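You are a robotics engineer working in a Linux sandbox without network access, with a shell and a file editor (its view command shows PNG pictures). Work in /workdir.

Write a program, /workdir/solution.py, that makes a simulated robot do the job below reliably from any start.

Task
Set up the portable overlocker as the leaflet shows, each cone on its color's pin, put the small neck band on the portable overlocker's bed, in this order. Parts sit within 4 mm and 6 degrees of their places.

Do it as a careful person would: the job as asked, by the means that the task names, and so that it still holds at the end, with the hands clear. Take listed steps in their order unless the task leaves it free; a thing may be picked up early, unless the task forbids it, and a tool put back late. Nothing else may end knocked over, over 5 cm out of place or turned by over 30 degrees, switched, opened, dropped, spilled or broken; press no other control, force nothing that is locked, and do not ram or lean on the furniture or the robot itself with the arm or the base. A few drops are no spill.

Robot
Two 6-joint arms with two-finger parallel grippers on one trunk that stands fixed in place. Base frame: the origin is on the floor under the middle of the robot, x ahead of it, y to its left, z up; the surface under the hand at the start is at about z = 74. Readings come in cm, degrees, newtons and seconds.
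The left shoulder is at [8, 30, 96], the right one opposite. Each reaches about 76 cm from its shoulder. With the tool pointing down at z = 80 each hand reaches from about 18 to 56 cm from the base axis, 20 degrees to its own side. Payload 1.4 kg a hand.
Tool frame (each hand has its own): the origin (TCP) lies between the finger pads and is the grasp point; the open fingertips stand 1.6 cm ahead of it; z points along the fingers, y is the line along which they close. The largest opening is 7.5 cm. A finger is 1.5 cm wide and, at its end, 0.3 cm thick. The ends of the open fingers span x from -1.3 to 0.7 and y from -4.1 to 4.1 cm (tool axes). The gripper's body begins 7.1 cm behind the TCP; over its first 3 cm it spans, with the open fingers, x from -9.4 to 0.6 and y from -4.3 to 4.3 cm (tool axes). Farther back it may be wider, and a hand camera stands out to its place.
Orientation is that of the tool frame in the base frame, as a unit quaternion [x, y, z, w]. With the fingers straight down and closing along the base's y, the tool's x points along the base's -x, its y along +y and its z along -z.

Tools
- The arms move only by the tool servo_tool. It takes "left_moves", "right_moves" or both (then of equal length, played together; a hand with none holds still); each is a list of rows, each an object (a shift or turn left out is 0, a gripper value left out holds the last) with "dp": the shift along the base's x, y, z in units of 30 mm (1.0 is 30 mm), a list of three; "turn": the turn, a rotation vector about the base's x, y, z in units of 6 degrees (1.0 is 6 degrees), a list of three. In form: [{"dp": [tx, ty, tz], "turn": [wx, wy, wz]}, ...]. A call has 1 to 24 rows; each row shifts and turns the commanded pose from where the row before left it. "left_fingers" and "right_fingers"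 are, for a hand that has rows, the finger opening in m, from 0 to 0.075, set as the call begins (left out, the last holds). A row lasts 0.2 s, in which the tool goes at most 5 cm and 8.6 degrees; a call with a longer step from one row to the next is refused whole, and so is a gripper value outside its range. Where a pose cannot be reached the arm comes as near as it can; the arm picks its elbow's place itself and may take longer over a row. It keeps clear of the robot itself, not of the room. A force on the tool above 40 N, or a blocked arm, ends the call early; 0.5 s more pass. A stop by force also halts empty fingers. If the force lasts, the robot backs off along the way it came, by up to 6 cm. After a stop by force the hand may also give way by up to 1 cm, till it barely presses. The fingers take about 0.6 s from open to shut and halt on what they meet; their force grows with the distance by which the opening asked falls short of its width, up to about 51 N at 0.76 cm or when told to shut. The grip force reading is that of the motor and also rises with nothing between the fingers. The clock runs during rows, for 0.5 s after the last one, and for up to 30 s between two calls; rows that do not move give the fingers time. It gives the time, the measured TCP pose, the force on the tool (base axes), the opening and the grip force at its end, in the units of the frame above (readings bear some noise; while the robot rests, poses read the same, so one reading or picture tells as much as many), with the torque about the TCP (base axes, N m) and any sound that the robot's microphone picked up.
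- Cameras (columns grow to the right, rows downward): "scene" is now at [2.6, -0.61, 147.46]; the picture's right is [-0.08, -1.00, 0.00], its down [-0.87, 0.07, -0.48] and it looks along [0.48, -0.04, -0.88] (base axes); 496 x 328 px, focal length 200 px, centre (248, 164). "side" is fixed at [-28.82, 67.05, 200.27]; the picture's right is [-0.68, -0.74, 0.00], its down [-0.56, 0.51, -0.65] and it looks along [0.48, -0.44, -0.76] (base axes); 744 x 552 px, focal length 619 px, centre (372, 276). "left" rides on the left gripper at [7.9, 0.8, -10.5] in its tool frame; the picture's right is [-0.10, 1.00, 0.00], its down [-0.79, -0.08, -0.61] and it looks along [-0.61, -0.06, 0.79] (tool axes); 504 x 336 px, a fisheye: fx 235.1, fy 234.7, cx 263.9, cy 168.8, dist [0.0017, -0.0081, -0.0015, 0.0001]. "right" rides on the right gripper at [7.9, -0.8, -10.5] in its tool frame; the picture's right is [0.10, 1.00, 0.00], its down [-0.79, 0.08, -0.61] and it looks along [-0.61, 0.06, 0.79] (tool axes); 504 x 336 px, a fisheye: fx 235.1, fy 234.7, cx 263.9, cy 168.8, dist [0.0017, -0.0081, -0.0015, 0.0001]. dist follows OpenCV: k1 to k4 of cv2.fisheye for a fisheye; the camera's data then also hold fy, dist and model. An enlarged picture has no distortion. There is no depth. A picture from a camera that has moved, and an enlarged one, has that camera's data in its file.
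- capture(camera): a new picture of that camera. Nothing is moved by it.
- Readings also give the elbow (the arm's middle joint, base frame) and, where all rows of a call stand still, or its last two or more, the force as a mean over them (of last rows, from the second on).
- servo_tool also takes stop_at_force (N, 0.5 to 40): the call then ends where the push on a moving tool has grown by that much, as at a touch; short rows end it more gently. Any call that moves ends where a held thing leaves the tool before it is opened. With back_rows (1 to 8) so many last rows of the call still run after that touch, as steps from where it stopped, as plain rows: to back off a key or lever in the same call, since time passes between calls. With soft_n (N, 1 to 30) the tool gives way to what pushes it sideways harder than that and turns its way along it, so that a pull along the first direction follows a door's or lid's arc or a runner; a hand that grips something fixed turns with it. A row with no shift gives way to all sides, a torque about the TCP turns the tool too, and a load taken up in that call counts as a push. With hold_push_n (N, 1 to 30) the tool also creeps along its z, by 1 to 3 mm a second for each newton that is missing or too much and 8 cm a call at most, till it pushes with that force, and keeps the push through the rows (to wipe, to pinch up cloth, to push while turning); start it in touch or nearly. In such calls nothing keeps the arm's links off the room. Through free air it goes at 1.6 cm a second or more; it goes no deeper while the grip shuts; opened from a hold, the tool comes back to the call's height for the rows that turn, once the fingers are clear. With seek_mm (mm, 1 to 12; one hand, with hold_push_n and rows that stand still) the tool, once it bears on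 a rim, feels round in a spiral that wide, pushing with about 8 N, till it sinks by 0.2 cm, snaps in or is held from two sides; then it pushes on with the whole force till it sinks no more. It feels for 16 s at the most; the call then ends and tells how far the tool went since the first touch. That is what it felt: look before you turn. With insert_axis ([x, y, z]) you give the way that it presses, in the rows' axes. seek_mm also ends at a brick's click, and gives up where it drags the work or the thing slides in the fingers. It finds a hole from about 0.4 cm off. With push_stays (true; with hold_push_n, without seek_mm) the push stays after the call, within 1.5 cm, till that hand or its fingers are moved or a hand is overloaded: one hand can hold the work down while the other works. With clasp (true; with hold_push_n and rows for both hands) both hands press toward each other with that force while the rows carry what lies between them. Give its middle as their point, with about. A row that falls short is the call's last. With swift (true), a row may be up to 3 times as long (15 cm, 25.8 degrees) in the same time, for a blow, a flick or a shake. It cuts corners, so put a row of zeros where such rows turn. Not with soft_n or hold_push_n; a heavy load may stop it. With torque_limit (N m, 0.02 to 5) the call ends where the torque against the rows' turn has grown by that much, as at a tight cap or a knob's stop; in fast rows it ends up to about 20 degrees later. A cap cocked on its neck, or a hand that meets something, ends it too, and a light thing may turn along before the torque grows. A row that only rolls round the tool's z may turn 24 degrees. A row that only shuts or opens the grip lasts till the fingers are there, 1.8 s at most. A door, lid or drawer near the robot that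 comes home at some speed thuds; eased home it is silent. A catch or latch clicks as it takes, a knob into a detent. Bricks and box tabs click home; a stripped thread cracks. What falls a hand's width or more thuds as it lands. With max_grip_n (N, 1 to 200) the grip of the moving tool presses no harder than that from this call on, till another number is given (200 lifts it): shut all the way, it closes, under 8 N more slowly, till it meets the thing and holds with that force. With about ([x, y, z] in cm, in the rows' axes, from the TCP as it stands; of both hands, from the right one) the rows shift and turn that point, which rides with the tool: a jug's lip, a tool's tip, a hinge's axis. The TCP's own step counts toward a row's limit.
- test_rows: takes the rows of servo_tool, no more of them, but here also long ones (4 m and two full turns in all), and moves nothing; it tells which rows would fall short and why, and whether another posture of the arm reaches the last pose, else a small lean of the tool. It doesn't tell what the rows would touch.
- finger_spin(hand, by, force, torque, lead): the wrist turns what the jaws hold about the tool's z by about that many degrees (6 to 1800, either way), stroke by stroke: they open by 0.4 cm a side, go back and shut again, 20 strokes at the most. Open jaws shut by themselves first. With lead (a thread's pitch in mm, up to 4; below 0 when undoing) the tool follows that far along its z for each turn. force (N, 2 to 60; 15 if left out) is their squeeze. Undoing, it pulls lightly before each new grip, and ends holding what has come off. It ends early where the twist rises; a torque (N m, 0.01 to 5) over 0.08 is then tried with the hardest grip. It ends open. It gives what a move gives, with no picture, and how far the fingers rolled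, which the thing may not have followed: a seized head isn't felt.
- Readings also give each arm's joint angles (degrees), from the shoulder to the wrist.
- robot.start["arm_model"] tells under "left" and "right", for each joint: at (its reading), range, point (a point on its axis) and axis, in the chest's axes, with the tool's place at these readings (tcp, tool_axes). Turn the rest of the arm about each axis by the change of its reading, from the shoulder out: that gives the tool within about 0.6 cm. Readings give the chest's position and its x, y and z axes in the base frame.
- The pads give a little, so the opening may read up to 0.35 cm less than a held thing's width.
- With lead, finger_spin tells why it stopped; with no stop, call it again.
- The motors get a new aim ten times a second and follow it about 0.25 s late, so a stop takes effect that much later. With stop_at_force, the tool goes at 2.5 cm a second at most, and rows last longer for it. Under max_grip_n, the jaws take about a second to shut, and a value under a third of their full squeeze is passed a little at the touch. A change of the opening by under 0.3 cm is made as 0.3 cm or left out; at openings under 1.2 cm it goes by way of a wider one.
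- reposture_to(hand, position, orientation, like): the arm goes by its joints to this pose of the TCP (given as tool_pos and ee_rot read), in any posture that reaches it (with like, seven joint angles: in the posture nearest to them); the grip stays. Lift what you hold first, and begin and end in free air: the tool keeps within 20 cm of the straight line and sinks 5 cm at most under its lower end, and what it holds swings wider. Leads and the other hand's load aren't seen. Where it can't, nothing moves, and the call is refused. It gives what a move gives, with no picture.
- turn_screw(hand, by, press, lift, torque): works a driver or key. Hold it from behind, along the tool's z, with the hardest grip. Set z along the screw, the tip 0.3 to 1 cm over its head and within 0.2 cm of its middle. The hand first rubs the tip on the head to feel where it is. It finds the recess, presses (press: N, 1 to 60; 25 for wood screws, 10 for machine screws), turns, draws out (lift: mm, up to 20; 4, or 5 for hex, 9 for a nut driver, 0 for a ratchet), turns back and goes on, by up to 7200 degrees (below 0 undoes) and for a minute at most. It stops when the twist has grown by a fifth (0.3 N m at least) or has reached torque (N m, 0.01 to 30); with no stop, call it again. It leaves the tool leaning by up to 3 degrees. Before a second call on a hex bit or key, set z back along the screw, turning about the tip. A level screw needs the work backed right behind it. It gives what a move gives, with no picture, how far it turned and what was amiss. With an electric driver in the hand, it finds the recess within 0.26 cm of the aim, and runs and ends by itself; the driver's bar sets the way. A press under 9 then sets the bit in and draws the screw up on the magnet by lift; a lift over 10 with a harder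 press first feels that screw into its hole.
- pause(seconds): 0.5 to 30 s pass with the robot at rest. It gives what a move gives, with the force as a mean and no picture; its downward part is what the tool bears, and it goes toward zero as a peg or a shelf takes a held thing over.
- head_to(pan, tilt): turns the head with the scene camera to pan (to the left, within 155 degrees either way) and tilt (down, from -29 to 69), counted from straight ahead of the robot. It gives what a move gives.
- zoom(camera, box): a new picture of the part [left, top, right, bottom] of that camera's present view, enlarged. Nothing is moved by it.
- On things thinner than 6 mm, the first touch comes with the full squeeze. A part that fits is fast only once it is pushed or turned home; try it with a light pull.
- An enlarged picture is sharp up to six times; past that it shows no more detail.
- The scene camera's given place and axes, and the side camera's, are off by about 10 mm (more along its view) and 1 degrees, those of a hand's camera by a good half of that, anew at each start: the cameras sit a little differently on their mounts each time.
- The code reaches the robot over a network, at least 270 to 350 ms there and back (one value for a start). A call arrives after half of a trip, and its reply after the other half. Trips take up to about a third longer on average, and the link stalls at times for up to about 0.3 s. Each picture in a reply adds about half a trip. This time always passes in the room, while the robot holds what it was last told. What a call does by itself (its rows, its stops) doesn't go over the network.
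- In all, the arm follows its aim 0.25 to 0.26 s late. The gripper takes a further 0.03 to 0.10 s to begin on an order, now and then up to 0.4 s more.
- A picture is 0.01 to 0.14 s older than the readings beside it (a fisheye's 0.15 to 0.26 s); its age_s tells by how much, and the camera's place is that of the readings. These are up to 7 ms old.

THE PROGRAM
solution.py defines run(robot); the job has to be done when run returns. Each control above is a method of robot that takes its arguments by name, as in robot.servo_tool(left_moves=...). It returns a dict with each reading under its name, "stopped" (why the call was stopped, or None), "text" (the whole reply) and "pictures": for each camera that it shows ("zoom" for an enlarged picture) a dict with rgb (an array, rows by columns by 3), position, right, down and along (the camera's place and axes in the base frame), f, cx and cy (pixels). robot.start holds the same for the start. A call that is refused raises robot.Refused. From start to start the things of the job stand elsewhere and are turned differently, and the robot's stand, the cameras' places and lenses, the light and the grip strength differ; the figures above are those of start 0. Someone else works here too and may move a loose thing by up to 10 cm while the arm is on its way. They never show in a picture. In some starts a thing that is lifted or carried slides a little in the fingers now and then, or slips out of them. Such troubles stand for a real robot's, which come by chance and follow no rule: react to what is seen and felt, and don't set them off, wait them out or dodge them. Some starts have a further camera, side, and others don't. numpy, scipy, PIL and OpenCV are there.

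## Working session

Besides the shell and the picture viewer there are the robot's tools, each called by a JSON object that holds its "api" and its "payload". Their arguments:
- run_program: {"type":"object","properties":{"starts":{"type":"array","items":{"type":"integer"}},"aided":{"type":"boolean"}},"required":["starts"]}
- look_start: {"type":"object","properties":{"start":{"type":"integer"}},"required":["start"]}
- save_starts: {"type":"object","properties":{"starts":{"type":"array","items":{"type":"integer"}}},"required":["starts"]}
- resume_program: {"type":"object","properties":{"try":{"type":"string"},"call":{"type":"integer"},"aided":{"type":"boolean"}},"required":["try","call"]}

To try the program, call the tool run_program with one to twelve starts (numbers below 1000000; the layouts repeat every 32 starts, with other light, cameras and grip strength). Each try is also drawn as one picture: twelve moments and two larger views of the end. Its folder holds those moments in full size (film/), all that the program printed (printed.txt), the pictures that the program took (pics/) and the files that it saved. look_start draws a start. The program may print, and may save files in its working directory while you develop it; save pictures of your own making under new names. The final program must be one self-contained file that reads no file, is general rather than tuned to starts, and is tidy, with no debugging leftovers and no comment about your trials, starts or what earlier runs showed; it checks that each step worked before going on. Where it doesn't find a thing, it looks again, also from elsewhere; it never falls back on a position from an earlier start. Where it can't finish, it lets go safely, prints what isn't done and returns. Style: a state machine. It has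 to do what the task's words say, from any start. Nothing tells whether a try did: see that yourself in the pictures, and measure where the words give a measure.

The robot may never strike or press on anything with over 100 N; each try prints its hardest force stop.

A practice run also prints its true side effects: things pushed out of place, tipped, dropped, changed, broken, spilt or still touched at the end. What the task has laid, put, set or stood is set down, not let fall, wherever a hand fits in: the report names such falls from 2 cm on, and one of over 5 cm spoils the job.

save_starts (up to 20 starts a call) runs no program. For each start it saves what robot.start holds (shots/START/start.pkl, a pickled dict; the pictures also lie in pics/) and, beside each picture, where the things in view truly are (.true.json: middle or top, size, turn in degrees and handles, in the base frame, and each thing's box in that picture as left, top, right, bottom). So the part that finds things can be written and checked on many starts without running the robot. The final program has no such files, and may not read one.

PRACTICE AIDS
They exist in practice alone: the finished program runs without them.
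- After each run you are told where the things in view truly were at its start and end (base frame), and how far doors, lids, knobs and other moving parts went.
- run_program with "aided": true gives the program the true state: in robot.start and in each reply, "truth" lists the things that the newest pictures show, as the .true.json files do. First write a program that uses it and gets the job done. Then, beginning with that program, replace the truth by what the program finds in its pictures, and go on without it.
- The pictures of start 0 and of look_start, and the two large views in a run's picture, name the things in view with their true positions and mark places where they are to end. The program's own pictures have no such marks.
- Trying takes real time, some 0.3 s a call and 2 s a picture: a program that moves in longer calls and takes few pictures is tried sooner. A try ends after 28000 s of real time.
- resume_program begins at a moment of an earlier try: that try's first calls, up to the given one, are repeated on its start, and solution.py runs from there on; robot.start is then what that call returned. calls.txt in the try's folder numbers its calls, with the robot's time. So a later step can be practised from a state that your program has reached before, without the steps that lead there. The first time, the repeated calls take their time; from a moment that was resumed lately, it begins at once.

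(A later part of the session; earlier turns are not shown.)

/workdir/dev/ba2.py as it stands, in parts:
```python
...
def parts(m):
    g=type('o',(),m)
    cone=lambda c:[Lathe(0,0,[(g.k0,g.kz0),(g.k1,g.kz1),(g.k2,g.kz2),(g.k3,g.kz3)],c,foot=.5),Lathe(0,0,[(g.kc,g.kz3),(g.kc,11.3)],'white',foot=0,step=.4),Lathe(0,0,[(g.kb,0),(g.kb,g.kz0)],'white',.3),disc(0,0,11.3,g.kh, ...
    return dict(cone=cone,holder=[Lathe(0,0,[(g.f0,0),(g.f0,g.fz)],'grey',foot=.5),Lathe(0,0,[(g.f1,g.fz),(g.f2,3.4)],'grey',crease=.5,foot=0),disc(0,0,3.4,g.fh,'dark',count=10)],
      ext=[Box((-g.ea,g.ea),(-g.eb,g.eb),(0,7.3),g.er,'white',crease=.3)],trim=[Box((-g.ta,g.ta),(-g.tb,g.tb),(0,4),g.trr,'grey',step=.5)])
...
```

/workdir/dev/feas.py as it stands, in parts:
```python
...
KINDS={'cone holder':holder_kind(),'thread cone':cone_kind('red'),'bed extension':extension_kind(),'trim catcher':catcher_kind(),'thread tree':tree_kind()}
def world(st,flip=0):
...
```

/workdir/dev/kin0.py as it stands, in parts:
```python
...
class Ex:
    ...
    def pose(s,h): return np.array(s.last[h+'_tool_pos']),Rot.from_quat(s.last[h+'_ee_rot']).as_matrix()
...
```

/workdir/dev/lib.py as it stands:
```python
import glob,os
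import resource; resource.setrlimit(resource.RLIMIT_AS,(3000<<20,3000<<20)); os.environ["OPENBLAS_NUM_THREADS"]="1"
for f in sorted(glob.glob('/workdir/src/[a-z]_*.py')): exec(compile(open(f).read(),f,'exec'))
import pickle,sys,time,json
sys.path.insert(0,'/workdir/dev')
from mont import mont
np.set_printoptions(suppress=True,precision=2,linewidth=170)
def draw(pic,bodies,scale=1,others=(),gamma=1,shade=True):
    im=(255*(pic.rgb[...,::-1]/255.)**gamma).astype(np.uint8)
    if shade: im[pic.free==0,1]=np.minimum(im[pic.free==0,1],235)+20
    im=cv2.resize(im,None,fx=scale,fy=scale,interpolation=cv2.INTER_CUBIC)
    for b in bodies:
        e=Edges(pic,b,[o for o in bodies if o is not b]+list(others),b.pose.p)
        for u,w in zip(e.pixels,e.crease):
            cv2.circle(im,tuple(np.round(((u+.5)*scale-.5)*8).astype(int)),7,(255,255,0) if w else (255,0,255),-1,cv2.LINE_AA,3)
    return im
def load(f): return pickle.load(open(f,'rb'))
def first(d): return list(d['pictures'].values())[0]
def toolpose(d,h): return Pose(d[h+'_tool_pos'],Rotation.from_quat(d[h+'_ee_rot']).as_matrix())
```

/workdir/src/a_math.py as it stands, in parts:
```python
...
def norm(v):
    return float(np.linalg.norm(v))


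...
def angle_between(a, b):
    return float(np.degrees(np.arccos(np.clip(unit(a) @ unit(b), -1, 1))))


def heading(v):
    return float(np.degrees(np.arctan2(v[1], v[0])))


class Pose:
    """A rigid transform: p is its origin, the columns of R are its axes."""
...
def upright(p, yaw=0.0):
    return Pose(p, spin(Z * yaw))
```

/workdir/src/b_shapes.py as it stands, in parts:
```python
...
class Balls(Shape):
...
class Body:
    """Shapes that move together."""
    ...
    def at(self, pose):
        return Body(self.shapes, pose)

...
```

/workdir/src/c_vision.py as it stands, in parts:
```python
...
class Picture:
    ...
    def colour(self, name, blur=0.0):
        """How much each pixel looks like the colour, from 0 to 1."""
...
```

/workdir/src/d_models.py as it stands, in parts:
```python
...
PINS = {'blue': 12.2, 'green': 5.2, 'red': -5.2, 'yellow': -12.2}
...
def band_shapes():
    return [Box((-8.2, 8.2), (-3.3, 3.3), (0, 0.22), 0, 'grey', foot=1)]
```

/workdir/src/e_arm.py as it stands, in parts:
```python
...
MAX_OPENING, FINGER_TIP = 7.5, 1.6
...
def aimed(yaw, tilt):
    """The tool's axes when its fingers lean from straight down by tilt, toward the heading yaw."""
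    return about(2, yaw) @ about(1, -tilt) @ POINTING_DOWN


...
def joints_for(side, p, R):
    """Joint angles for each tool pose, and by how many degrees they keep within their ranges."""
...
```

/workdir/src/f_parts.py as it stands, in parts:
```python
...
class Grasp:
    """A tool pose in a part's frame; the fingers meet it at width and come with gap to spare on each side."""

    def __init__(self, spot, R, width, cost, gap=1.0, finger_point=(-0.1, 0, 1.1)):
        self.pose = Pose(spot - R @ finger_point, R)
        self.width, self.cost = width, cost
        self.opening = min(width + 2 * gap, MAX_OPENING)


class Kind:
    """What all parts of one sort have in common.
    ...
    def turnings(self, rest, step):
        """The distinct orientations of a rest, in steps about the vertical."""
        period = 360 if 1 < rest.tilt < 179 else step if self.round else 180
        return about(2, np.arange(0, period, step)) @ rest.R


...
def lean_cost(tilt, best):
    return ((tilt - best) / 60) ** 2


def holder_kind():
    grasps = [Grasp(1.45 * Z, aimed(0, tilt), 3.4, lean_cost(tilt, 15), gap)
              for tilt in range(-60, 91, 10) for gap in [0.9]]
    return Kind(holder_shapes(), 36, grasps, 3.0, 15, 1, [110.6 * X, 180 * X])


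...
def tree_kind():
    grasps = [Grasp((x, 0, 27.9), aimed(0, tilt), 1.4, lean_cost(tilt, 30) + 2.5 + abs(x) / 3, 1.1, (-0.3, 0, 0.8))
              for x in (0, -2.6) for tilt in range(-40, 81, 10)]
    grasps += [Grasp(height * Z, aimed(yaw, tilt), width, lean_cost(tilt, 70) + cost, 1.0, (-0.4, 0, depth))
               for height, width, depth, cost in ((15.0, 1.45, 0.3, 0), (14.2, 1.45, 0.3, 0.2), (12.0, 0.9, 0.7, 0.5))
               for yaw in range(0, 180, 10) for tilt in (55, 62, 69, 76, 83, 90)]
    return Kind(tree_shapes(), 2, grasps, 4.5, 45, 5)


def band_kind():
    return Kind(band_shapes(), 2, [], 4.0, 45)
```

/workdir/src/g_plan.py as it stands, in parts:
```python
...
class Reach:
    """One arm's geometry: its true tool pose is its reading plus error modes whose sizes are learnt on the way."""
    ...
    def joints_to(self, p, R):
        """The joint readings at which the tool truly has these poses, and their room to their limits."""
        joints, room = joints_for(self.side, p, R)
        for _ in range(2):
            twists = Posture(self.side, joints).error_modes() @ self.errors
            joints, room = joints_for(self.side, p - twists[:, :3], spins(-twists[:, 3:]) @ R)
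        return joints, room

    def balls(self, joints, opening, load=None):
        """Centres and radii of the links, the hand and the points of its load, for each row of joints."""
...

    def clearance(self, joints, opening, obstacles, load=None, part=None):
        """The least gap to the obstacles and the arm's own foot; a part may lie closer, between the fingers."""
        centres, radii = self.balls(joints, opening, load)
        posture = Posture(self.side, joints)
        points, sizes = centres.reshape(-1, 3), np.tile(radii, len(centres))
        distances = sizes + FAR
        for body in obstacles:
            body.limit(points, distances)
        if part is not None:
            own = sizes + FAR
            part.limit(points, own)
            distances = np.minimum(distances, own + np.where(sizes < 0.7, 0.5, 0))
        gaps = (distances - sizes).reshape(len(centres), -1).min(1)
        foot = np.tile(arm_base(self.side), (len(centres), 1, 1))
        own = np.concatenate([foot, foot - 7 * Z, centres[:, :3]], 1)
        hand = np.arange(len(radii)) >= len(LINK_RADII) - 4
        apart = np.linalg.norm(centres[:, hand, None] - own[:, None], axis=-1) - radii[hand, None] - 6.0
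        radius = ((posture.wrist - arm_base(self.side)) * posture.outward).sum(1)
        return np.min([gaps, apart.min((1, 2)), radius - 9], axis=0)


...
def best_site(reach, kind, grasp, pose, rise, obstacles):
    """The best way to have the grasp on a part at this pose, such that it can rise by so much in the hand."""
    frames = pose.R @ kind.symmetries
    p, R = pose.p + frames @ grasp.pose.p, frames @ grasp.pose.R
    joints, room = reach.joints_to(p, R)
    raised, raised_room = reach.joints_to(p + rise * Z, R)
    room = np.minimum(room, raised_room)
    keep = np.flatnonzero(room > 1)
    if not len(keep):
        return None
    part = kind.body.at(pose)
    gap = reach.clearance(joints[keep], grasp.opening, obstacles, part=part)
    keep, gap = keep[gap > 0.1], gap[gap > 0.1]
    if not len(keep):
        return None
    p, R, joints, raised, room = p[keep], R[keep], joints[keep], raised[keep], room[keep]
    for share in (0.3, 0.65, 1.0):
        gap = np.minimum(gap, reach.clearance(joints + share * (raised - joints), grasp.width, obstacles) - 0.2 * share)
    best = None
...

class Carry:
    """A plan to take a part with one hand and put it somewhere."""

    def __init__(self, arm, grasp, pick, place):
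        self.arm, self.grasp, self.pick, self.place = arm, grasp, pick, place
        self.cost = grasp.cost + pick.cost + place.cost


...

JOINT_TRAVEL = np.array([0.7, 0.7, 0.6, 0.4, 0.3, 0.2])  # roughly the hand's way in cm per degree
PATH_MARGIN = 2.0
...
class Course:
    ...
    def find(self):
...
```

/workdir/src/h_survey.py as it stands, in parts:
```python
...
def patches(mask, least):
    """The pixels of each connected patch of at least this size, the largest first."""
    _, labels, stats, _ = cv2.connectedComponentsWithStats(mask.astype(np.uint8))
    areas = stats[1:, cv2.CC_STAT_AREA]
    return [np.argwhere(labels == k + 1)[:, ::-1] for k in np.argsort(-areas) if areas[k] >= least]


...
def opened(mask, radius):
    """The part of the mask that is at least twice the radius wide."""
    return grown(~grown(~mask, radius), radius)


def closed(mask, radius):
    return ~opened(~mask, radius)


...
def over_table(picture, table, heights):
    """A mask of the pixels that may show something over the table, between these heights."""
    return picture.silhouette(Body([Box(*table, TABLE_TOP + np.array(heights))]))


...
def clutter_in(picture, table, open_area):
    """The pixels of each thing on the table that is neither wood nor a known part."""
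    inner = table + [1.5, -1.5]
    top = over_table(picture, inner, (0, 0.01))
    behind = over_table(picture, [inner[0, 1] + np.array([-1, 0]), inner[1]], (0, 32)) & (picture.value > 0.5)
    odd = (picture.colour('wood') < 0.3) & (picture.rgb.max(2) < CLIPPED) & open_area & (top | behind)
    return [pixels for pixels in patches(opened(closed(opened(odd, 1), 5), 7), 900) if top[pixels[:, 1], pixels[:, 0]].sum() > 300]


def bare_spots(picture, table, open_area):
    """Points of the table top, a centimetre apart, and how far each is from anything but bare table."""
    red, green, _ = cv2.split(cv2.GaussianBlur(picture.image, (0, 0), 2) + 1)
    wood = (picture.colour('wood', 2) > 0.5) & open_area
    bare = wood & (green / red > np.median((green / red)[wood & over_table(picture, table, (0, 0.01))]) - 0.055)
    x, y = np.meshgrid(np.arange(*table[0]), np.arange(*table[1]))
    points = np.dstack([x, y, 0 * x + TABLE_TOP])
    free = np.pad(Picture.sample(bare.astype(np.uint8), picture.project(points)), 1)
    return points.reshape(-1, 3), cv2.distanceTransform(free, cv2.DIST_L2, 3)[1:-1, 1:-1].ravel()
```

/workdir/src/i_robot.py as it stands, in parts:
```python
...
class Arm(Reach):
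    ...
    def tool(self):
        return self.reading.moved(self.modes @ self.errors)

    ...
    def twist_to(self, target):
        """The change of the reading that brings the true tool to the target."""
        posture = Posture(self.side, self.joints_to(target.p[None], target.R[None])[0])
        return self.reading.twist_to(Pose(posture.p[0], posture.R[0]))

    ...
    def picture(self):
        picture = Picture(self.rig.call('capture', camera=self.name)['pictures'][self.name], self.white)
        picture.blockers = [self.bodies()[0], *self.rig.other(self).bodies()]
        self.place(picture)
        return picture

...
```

View /workdir/tmp/m.jpg

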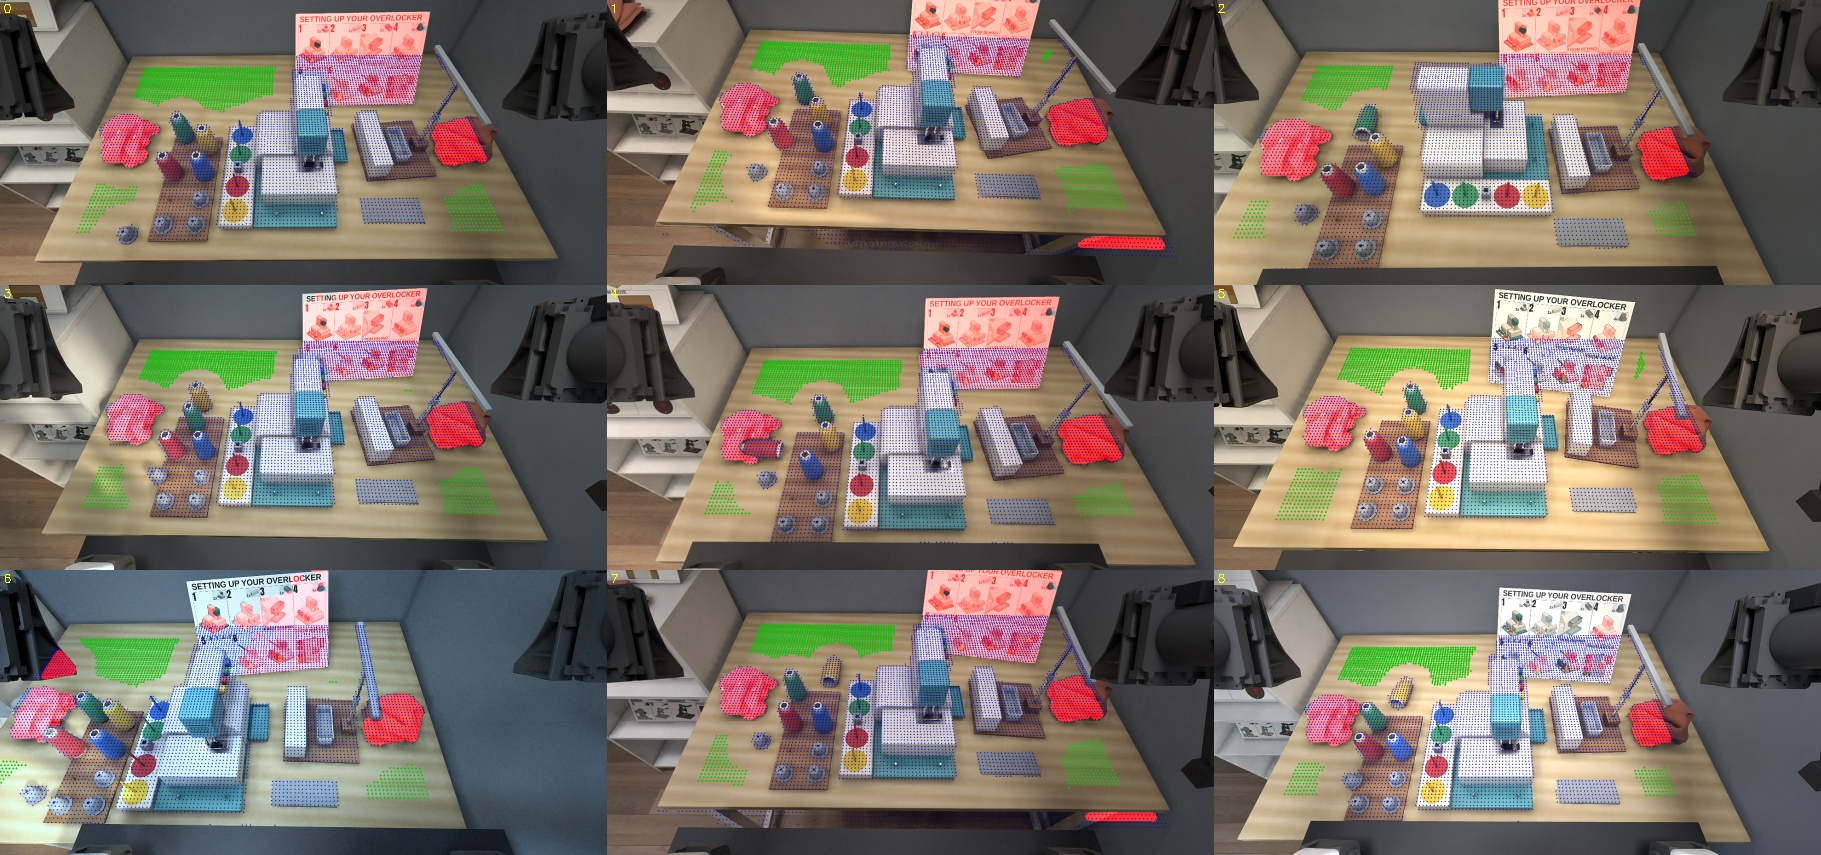

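```bash
cd /workdir && python - <<'E'
s=open('src/h_survey.py').read()
a=s.index("    inner = table + [1.5, -1.5]"); b=s.index("def bare_spots")
s=s[:a]+'''    inner = table + [1.5, -1.5]
    behind = over_table(picture, [inner[0, 1] + np.array([-1, 0]), inner[1]], (0, 32)) & (picture.value > 0.5)
    area, glare = open_area & (over_table(picture, inner, (0, 0.01)) | behind), picture.rgb.max(2) >= CLIPPED
    odd = (picture.colour('wood') < 0.3) & ~glare & area
    odd |= closed(odd, 14) & glare & area
    within = over_table(picture, inner + [[6, 0], [0, 0]], (0, 0.01))
    return [pixels for pixels in patches(opened(closed(opened(odd, 1), 5), 7), 900) if within[tuple(pixels.T[::-1])].sum() > 300]


'''+s[b:]
open('src/h_survey.py','w').write(s)

s=open('src/g_plan.py').read()
a=s.index("class Carry:"); b=s.index("JOINT_TRAVEL =")
s=s[:a]+'''class Hold:
    """An arm's grasp on a part at one site; without a site the part is in the hand already."""

    def __init__(self, arm, grasp, site, cost):
        self.arm, self.grasp, self.site, self.cost = arm, grasp, site, cost

    def body(self):
        """The arm as it stands at the site."""
        joints = self.arm.joints_to(self.site.tool.p[None], self.site.tool.R[None])[0]
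        return self.arm.body(joints, self.grasp.opening)


class Leg:
    """What is done in one grasp: the part is taken by the pick and brought to the target, at the place.

    The target is its seat, a spot on the table, or a pose in the air where the taker takes it over.
    """

    def __init__(self, pick, target, place, cost, final=False, taker=None):
        self.arm, self.grasp, self.pick = pick.arm, pick.grasp, pick.site
        self.target, self.place, self.cost, self.final, self.taker = target, place, cost, final, taker


class Planner:
    """Plans how a part gets from where it is to its seat, over which it needs room to rise."""

    def __init__(self, arms, kind, start, goal, rise, obstacles, held=None):
        self.arms, self.kind, self.obstacles, self.held = arms, kind, obstacles, held
        self.start, self.goal, self.rise = start, goal, rise
        self.options = [(arm, grasp) for grasp in sorted(kind.grasps, key=lambda g: g.cost) for arm in arms]
        self.pick, self.place = lru_cache(None)(self.pick), lru_cache(None)(self.place)

    def hold(self, arm, grasp, pose, rise, cost, others=()):
        site = best_site(arm, self.kind, grasp, pose, rise, [*self.obstacles, *others])
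        return site and Hold(arm, grasp, site, cost + site.cost)

    def pick(self, arm, grasp):
        return self.held or self.hold(arm, grasp, self.start, self.kind.lift, grasp.cost)

    def place(self, arm, grasp):
        return self.hold(arm, grasp, self.goal, self.rise, grasp.sway)

    def direct(self):
        best = None
        for arm, grasp in [(self.held.arm, self.held.grasp)] if self.held else self.options:
            bound = best.cost if best else np.inf
            pick = grasp.cost + grasp.sway < bound and self.pick(arm, grasp)
            place = pick and pick.cost + grasp.sway < bound and self.place(arm, grasp)
            if place and pick.cost + place.cost < bound:
                best = Leg(pick, self.goal, place.site, pick.cost + place.cost, final=True)
        return best

    def few(self, find, extra):
        """The cheapest few holds of each arm, with grasps that differ."""
        chosen = []
        for hold in sorted(filter(None, (find(*option) for option in self.options)), key=lambda h: h.cost + extra(h)):
            own = [h.grasp.pose for h in chosen if h.arm is hold.arm]
            if len(own) < 6 and all(norm(hold.grasp.pose.twist_to(pose) * [6, 6, 6, 1, 1, 1]) > 17 for pose in own):
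                chosen.append(Hold(hold.arm, hold.grasp, hold.site, hold.cost + extra(hold)))
        return chosen

    def cheapest(self, holds, pose, rise, bound, others=()):
        """The best of these holds that also serves at the pose, and how it does, if cheaper than bound."""
        best = None
        for hold in holds:
            there = hold.cost < bound and self.hold(hold.arm, hold.grasp, pose, rise, hold.cost, others)
            if there and there.cost < bound:
                best, bound = (hold, there), there.cost
        return best or (None, None)

    def detour(self, stops, aloft, bound):
        """The first leg of the best plan with a change of grasp at one of the stops, if cheaper than bound."""
        picks = [self.held] if self.held else self.few(self.pick, lambda hold: 0)
        places = self.few(self.place, lambda hold: hold.grasp.cost)
        best, rise = None, 0.0 if aloft else self.kind.lift
        for stop, taker in product(stops, self.arms):
            takes = [hold for hold in places if hold.arm is taker]
            gives = [hold for hold in picks if not (aloft and hold.arm is taker)]
            if not takes or not gives:
                continue
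            pick, down = self.cheapest(gives, stop, rise, bound - takes[0].cost)
            up = down and self.cheapest(takes, stop, rise, bound - down.cost, [down.body()] if aloft else [])[1]
            if up and aloft:
                down = self.hold(pick.arm, pick.grasp, stop, rise, pick.cost, [up.body()])
            if up and down and down.cost + up.cost < bound:
                bound = down.cost + up.cost
                best = Leg(pick, stop, down.site, bound + DETOUR_COST, taker=up if aloft else None)
        return best

    def plan(self, table_stops, air_stops):
        best = self.direct()
        for stops, aloft in ((table_stops, False), (air_stops, True)):
            if not best or best.cost > 4.5 + 3 * (not best.final):
                best = self.detour(stops, aloft, best.cost - DETOUR_COST if best else np.inf) or best
        return best


DETOUR_COST = 1.0
'''+s[b:]
s=s.replace('''    def clearance(self, joints, opening, obstacles, load=None, part=None):''','''    def body(self, joints, opening):
        """The arm as an obstacle to the other one."""
        centres, radii = self.balls(joints, opening)
        chosen = radii > 0.35
        return Body([Balls(centres[0, chosen], radii[chosen] + 1.0)])

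    def clearance(self, joints, opening, obstacles, load=None, part=None):''')
s=s.replace('''    if not len(keep):
        return None
    part = kind.body.at(pose)''','''    if not len(keep):
        return None
    part = kind.body.at(pose)''')
s=s.replace('''    joints, room = reach.joints_to(p, R)
    raised, raised_room''','''    if joints_for(reach.side, p, R)[1].max() < -8:
        return None
    joints, room = reach.joints_to(p, R)
    raised, raised_room''')
open('src/g_plan.py','w').write(s)

s=open('src/f_parts.py').read()
s=s.replace('''    """A tool pose in a part's frame; the fingers meet it at width and come with gap to spare on each side."""

    def __init__(self, spot, R, width, cost, gap=1.0, finger_point=(-0.1, 0, 1.1)):
        self.pose = Pose(spot - R @ finger_point, R)
        self.width, self.cost = width, cost
''','''    """A tool pose in a part's frame; the fingers meet it at width and come with gap to spare on each side.

    Its cost counts always, its sway only when the part is seated with it.
    """

    def __init__(self, spot, R, width, cost, gap=1.0, finger_point=(-0.1, 0, 1.1), sway=0.0):
        self.pose = Pose(spot - R @ finger_point, R)
        self.width, self.cost, self.sway = width, cost, sway
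''')
s=s.replace("lean_cost(tilt, 30) + 2.5 + abs(x) / 3, 1.1, (-0.3, 0, 0.8))","lean_cost(tilt, 30) + abs(x) / 3, 1.1, (-0.3, 0, 0.8), 4.0)")
s=s.replace("grasps, 4.5, 45, 5)","grasps, 5.5, 45, 5)")
s=s.replace('''    grasps = [Grasp(1.45 * Z, aimed(0, tilt), 3.4, lean_cost(tilt, 15), gap)
              for tilt in range(-60, 91, 10) for gap in [0.9]]''','''    grasps = [Grasp(1.45 * Z, aimed(0, tilt), 3.4, lean_cost(tilt, 15), 0.9) for tilt in range(-90, 91, 10)]''')
s=s.replace('''    return Kind(band_shapes(), 2, [], 4.0, 45)''','''    grasps = [Grasp(0.35 * Z, aimed(0, tilt), 0.6, lean_cost(tilt, 5), 3.45, (0.2, 0, FINGER_TIP)) for tilt in range(-20, 31, 10)]
    return Kind(band_shapes(), 2, grasps, 6.0, 45)''')
open('src/f_parts.py','w').write(s)
E
cat > dev/feas2.py <<'E'
exec(open('/workdir/dev/feas.py').read().split("if __name__")[0])
arms=[Reach(1),Reach(-1)]
def air_stops(kind):
    return [upright((x,y,z),yaw)@Pose(-kind.middle) for x in (30,38) for y in (-12,0,12) for z in (100,108) for yaw in ([0] if kind.round else range(0,180,30))]
def d(arm,s):
    if s is None: return '-'
    z=s.tool.R[:,2]; return f'{s.cost:.1f}(t{angle_between(z,-Z):.0f} h{heading(z):.0f})'
for a in sys.argv[1:]:
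    st=int(a.rstrip('f')); M,parts,fixed=world(st,a.endswith('f')); print('---',a,M.p)
    off=M.p-[42.7,13.7,74] if st!=12 else np.array([-5,5,0])
    jobs=[('bed extension',upright((-13.15,-17,2.2+1.4),90),2.5),('trim catcher',Pose((9.6,-29.55,.9)),2.2)]
    jobs+=[('cone holder',Pose((x,0,3.5)),8.3) for x in PINS.values()]+[('thread cone',Pose((x,0,3.9)),8.3) for x in PINS.values()]+[('thread tree',Pose((0,0,3.5)),4.5)]
    done=set()
    for n,g,rise in jobs:
        t0=time.time(); C=[i for i,p in enumerate(parts) if p[0]==n and i not in done]
        i=min(C,key=lambda i:parts[i][1].p[0]); k=KINDS[n]
        obs=fixed+[KINDS[p[0]].body.at(p[1]) for j,p in enumerate(parts) if j!=i]
        if n.split()[1] in os.environ.get('ONLY',n):
            spots=[off+p for p in ([(34,-50,74),(28,-50,74)] if parts[i][1].p[1]<0 else [(34,51,74),(28,53,74)])]
            T=[] if 'tree' in n else [Pose(s+r.p-(R@k.middle)*[1,1,0],R) for s in spots for r in k.rests for R in k.turnings(r,30)]
            c=Planner(arms,k,parts[i][1],M@g,rise,obs).plan(T,air_stops(k))
            if c is None: print(n,'NONE')
            elif c.cost>3.3 or not c.final: print(f'{n[-7:]:8}',f"{c.cost:.1f} {'RL'[c.arm.side>0]} w{c.grasp.width}",d(c.arm,c.pick),d(c.arm,c.place),'' if c.final else f'via {c.target.p.round()} yaw{c.target.yaw:.0f} tilt{c.target.tilt:.0f}',f"taker w{c.taker.grasp.width} {d(0,c.taker.site)}" if c.taker else '',f'{time.time()-t0:.0f}s')
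        parts[i][1]=M@g; done.add(i)
E
ONLY="catcher tree" timeout 580 python dev/feas2.py 0 3 4 11 12 19 22 27 28
```

```text
--- 0 [42.7 13.7 74. ]
--- 3 [47.7  8.7 74. ]
catcher  2.3 R w0.25 0.3(t10 h9) 0.3(t10 h-30) via [ 39. -55.  74.] yaw150 tilt0  4s
ad tree  6.3 R w1.4 0.5(t60 h9) 0.6(t60 h0)   22s
--- 4 [37.7 -1.3 74. ]
ad tree  4.9 R w1.45 2.8(t69 h37) 2.0(t69 h40)   21s
--- 11 [47.7  8.7 74. ]
catcher  2.3 R w0.25 0.3(t10 h12) 0.3(t10 h-30) via [ 39. -55.  74.] yaw150 tilt0  4s
ad tree  6.3 R w1.4 0.5(t60 h12) 0.6(t60 h0)   22s
--- 12 [34.69  1.5  74.  ]
trim catcher NONE
--- 19 [42.7 13.7 74. ]
thread tree NONE
--- 22 [37.7 38.7 74. ]
catcher  2.8 R w0.25 0.3(t10 h-1) 0.4(t10 h-60) via [ 29. -25.  74.] yaw120 tilt0  7s
--- 27 [47.7  8.7 74. ]
catcher  2.3 R w0.25 0.3(t20 h4) 0.3(t20 h-30) via [ 39. -55.  74.] yaw150 tilt0  4s
ad tree  5.7 R w1.45 3.5(t69 h44) 2.0(t69 h40)   21s
--- 28 [37.7 18.7 74. ]
ad tree  4.5 R w1.45 2.3(t69 h42) 2.0(t69 h40)   18s
```

```bash
cd /workdir && cat > tmp/t3.py <<'E'
exec(open('/workdir/dev/feas2.py').read().split("for a in sys.argv")[0])
for st in (19,3,22):
    M,parts,fixed=world(st); k=KINDS['thread tree']; i=[j for j,p in enumerate(parts) if 'tree' in p[0]][0]
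    obs=fixed+[KINDS['thread cone'].body.at(M@Pose((x,0,3.9))) for x in PINS.values()]
    P=Planner(arms,k,parts[i][1],M@Pose((0,0,3.5)),4.5,obs); t0=time.time()
    picks=P.few(P.pick,lambda h:0); places=P.few(P.place,lambda h:h.grasp.cost); print(st,time.time()-t0)
    for nm,H in(('pick',picks),('place',places)): print(nm,*[f"{'RL'[h.arm.side>0]}{h.grasp.width}:{h.cost:.1f}/{d(0,h.site)}" for h in H])
    if st==19:
        for x in (25,32,40,48):
          for z in (96,104,112):
            row=[]
            for y in (-20,-10,0,10):
                best=[9,9,9]
                for yaw in range(0,180,15):
                    s=upright((x,y,z),yaw)@Pose(-k.middle)
                    a=P.cheapest([h for h in picks if h.grasp.width==1.4],s,0,9)[1]; b=P.cheapest([h for h in places if h.arm.side>0],s,0,9)[1]
                    c=a and b and P.cheapest([h for h in places if h.arm.side>0],s,0,9,[a.body()])[1]
                    best=np.minimum(best,[a.cost if a else 9,b.cost if b else 9,a.cost+c.cost if c else 9])
                row.append(best.round(1))
            print(x,z,*row)
E
timeout 580 python tmp/t3.py
```

```text
19 11.37012529373169
pick R1.4:0.3/0.2(t40 h5) R1.45:0.3/0.2(t83 h-25) R1.45:0.3/0.3(t76 h-45) R1.45:0.5/0.5(t69 h-65) R1.45:0.6/0.5(t90 h-55) R0.9:0.7/0.2(t76 h-15)
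place R1.45:0.2/0.2(t69 h60) L1.45:0.3/0.3(t76 h-50) L1.45:0.5/0.5(t69 h-70) L1.45:0.7/0.7(t62 h-90) R0.9:0.7/0.2(t62 h60) L0.9:0.9/0.4(t62 h-60) R1.45:1.0/1.0(t76 h40) R0.9:1.1/0.6(t62 h40) L0.9:1.1/0.6(t76 h-70) L0.9:1.1/0.6(t62 h-40) R1.45:1.7/1.7(t83 h20)
25 96 [1.4 0.5 2.1] [0.6 0.5 1.5] [0.5 0.6 1.4] [0.5 1.  1.5]
25 104 [9.  0.5 9. ] [9.  0.5 9. ] [9.  0.5 9. ] [9.  0.9 9. ]
25 112 [9.  0.5 9. ] [9.  0.5 9. ] [9.  0.5 9. ] [9.  0.9 9. ]
32 96 [0.6 0.5 1.2] [0.5 0.5 1.2] [0.5 0.5 1.2] [0.5 0.7 1.3]
32 104 [9.  0.5 9. ] [9.  0.5 9. ] [9.  0.5 9. ] [9.  0.7 9. ]
32 112 [9.  0.5 9. ] [9.  0.5 9. ] [9.  0.5 9. ] [9.  0.7 9. ]
40 96 [0.5 0.5 1. ] [0.5 9.  9. ] [0.5 1.4 2.6] [9.  0.5 9. ]
40 104 [9.  0.5 9. ] [9.  0.5 9. ] [9.  0.5 9. ] [9.  0.5 9. ]
40 112 [9.  0.5 9. ] [9.  0.5 9. ] [9.  0.5 9. ] [9.  0.5 9. ]
48 96 [0.5 0.6 1.1] [0.5 9.  9. ] [9.  1.5 9. ] [9.  0.5 9. ]
48 104 [9.  0.6 9. ] [9.  0.5 9. ] [9.  0.5 9. ] [9.  0.5 9. ]
48 112 [9.  0.5 9. ] [9.  0.5 9. ] [9.  0.5 9. ] [9.  0.5 9. ]
3 11.836351871490479
pick R1.45:0.2/0.2(t83 h-31) R1.45:0.3/0.3(t76 h-51) R1.45:0.4/0.2(t83 h-11) R1.45:0.5/0.5(t62 h-71) R1.45:0.6/0.5(t90 h-61) R0.9:0.7/0.2(t76 h-21)
place R1.45:0.2/0.2(t69 h60) L1.45:0.2/0.2(t83 h-40) L1.45:0.4/0.3(t76 h-60) L1.45:0.5/0.5(t62 h-80) L1.45:0.6/0.5(t90 h-70) R0.9:0.7/0.2(t62 h60) L0.9:0.9/0.3(t62 h-60) R1.45:1.0/0.9(t76 h40) L0.9:1.0/0.5(t76 h-70) R0.9:1.1/0.5(t62 h40) R1.45:1.7/1.6(t83 h20) R1.4:5.8/0.6(t60 h0)
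22 11.973833799362183
pick L1.45:0.2/0.2(t76 h-51) R1.4:0.2/0.2(t30 h-1) L1.45:0.2/0.2(t69 h-71) L1.45:0.3/0.2(t90 h-41) L1.45:0.3/0.2(t90 h-61) R1.45:0.4/0.3(t76 h49) L1.45:0.4/0.3(t83 h-81) L1.45:0.4/0.3(t62 h-91) R1.45:0.7/0.5(t83 h-21) R0.9:0.8/0.3(t76 h39) R0.9:0.8/0.3(t62 h49) R1.4:1.1/0.2(t40 h-1)
place L1.45:0.6/0.6(t69 h60) L0.9:1.0/0.5(t62 h60) L0.9:1.2/0.7(t62 h40) L0.9:1.5/1.0(t62 h-40) L1.45:2.0/1.8(t76 h-40) L1.45:2.6/2.6(t76 h40)
```

```bash
cd /workdir && python - <<'E'
s=open('src/g_plan.py').read()
s=s.replace('''        """The cheapest few holds of each arm, with grasps that differ."""''','''        """The cheapest few holds of each arm at each width, with grasps that differ."""''')
s=s.replace('''            own = [h.grasp.pose for h in chosen if h.arm is hold.arm]
            if len(own) < 6 and''','''            own = [h.grasp.pose for h in chosen if h.arm is hold.arm and h.grasp.width == hold.grasp.width]
            if len(own) < 5 and''')
open('src/g_plan.py','w').write(s)
s=open('src/f_parts.py').read()
s=s.replace("(14.2, 1.45, 0.3, 0.2), ","")
open('src/f_parts.py','w').write(s)
s=open('dev/feas2.py').read()
s=s.replace("for x in (30,38) for y in (-12,0,12) for z in (100,108) for yaw in ([0] if kind.round else range(0,180,30))]","for x in (27,34) for y in (-20,-8,4,16) for z in (97,) for yaw in ([0] if kind.round else range(0,180,30))]")
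open('dev/feas2.py','w').write(s)
E
cat > tmp/t3.py <<'E'
exec(open('/workdir/dev/feas2.py').read().split("for a in sys.argv")[0])
M,parts,fixed=world(12); k=KINDS['trim catcher']; g=M@Pose((9.6,-29.55,.9)); print(g.p)
obs=fixed+[KINDS[p[0]].body.at(p[1]) for p in parts if 'catcher' not in p[0] and 'ext' not in p[0]]+[KINDS['bed extension'].body.at(M@upright((-13.15,-17,2.2),90))]
G=[(f'long x{x} y{y} t{t}',Grasp((x,y,2.9),aimed(0,t),.25,0,.7)) for x in(0,-2,-3.5,-4.5) for y in(-2.12,2.12) for t in range(-40,91,10)]
G+=[(f'end x{x} y{y} t{t}',Grasp((x,y,2.9),aimed(90,t),.25,0,.7)) for x in(-5.37,5.37) for y in(0,-.5,-1) for t in range(-40,91,5)]
G+=[(f'across x{x} t{t}',Grasp((x,0,2.6),aimed(0,t),4.5,0,.6)) for x in(0,-2,-3.5,-4.5) for t in range(-40,91,10)]
for n,gr in G:
    for arm in arms:
        fr=g.R@k.symmetries; j,room=arm.joints_to(g.p+fr@gr.pose.p,fr@gr.pose.R)
        for q,r in zip(j,room):
            if r>0:
                gap=arm.clearance(q[None],gr.opening,obs,part=k.body.at(g))[0]
                if gap>-1:
                    s=best_site(arm,k,gr,g,2.2,obs); print(n,arm.side,q.round(),f'room {r:.0f} gap {gap:.1f}',s and round(s.cost,1))
E
timeout 280 python tmp/t3.py | head -40; ONLY="tree" timeout 280 python dev/feas2.py 3 4 19 27
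```

```text
[64.41 10.58 74.9 ]
--- 3 [47.7  8.7 74. ]
ad tree  2.9 R w1.4 0.2(t50 h9) 0.2(t50 h0) via [ 34. -20.  83.] yaw0 tilt0 taker w1.45 0.2(t83 h-40) 17s
--- 4 [37.7 -1.3 74. ]
ad tree  2.3 R w1.4 0.3(t40 h-3) 0.5(t40 h30) via [34. -8. 83.] yaw30 tilt0 taker w1.45 0.2(t69 h-40) 17s
--- 19 [42.7 13.7 74. ]
ad tree  2.2 R w1.4 0.2(t40 h5) 0.2(t40 h30) via [34. -8. 83.] yaw30 tilt0 taker w1.45 0.4(t76 h-20) 15s
--- 27 [47.7  8.7 74. ]
ad tree  2.9 R w1.4 0.2(t50 h4) 0.2(t50 h0) via [ 34. -20.  83.] yaw0 tilt0 taker w1.45 0.2(t83 h-40) 16s
```

```bash
cd /workdir && cat >> tmp/t3.py <<'E'
rows=[]
for n,gr in G:
    for arm in arms:
        fr=g.R@k.symmetries; j,room=arm.joints_to(g.p+fr@gr.pose.p,fr@gr.pose.R)
        for q,r in zip(j,room):
            if r>-25: rows.append((r,arm.clearance(q[None],gr.opening,obs,part=k.body.at(g))[0],n,arm.side,q.round()))
front=[a for a in rows if not any(b[0]>a[0] and b[1]>a[1]+.1 for b in rows)]
for a in sorted(front,key=lambda a:-a[0])[:24]: print(f'room {a[0]:.0f} gap {a[1]:.1f}',*a[2:])
E
timeout 280 python tmp/t3.py
```

```text
[64.41 10.58 74.9 ]
room 61 gap -6.3 end x-5.37 y-1 t55 1 [-17.  51.  94. -19. -13.  -9.]
room 60 gap -6.2 end x-5.37 y-1 t50 1 [-17.  52.  88.  -9. -12. -10.]
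room 60 gap -6.2 end x-5.37 y-0.5 t55 1 [-17.  52.  92. -18. -13.  -9.]
room 60 gap -6.1 end x-5.37 y-0.5 t60 1 [-17.  52.  97. -28. -14.  -8.]
room 59 gap -5.9 end x-5.37 y-0.5 t50 1 [-16.  53.  86.  -8. -12. -10.]
room 59 gap -5.6 end x-5.37 y-1 t60 1 [-17.  51.  99. -29. -14.  -8.]
room 54 gap -4.9 end x5.37 y-1 t60 1 [-29.  58.  84. -19. -24. -15.]
room 54 gap -3.9 end x5.37 y-1 t65 1 [-30.  58.  88. -29. -26. -13.]
room 51 gap -4.0 end x5.37 y0 t70 1 [-30.  61.  88. -37. -27. -11.]
room 39 gap -4.0 end x5.37 y0 t70 -1 [ 39.  73.  60. -18.  38.  16.]
room -3 gap -3.8 end x-5.37 y-0.5 t25 1 [-14.  79.  21.  55.  -6. -12.]
room -18 gap -3.6 end x-5.37 y0 t25 1 [-14.  83.  14.  59.  -6. -12.]
```

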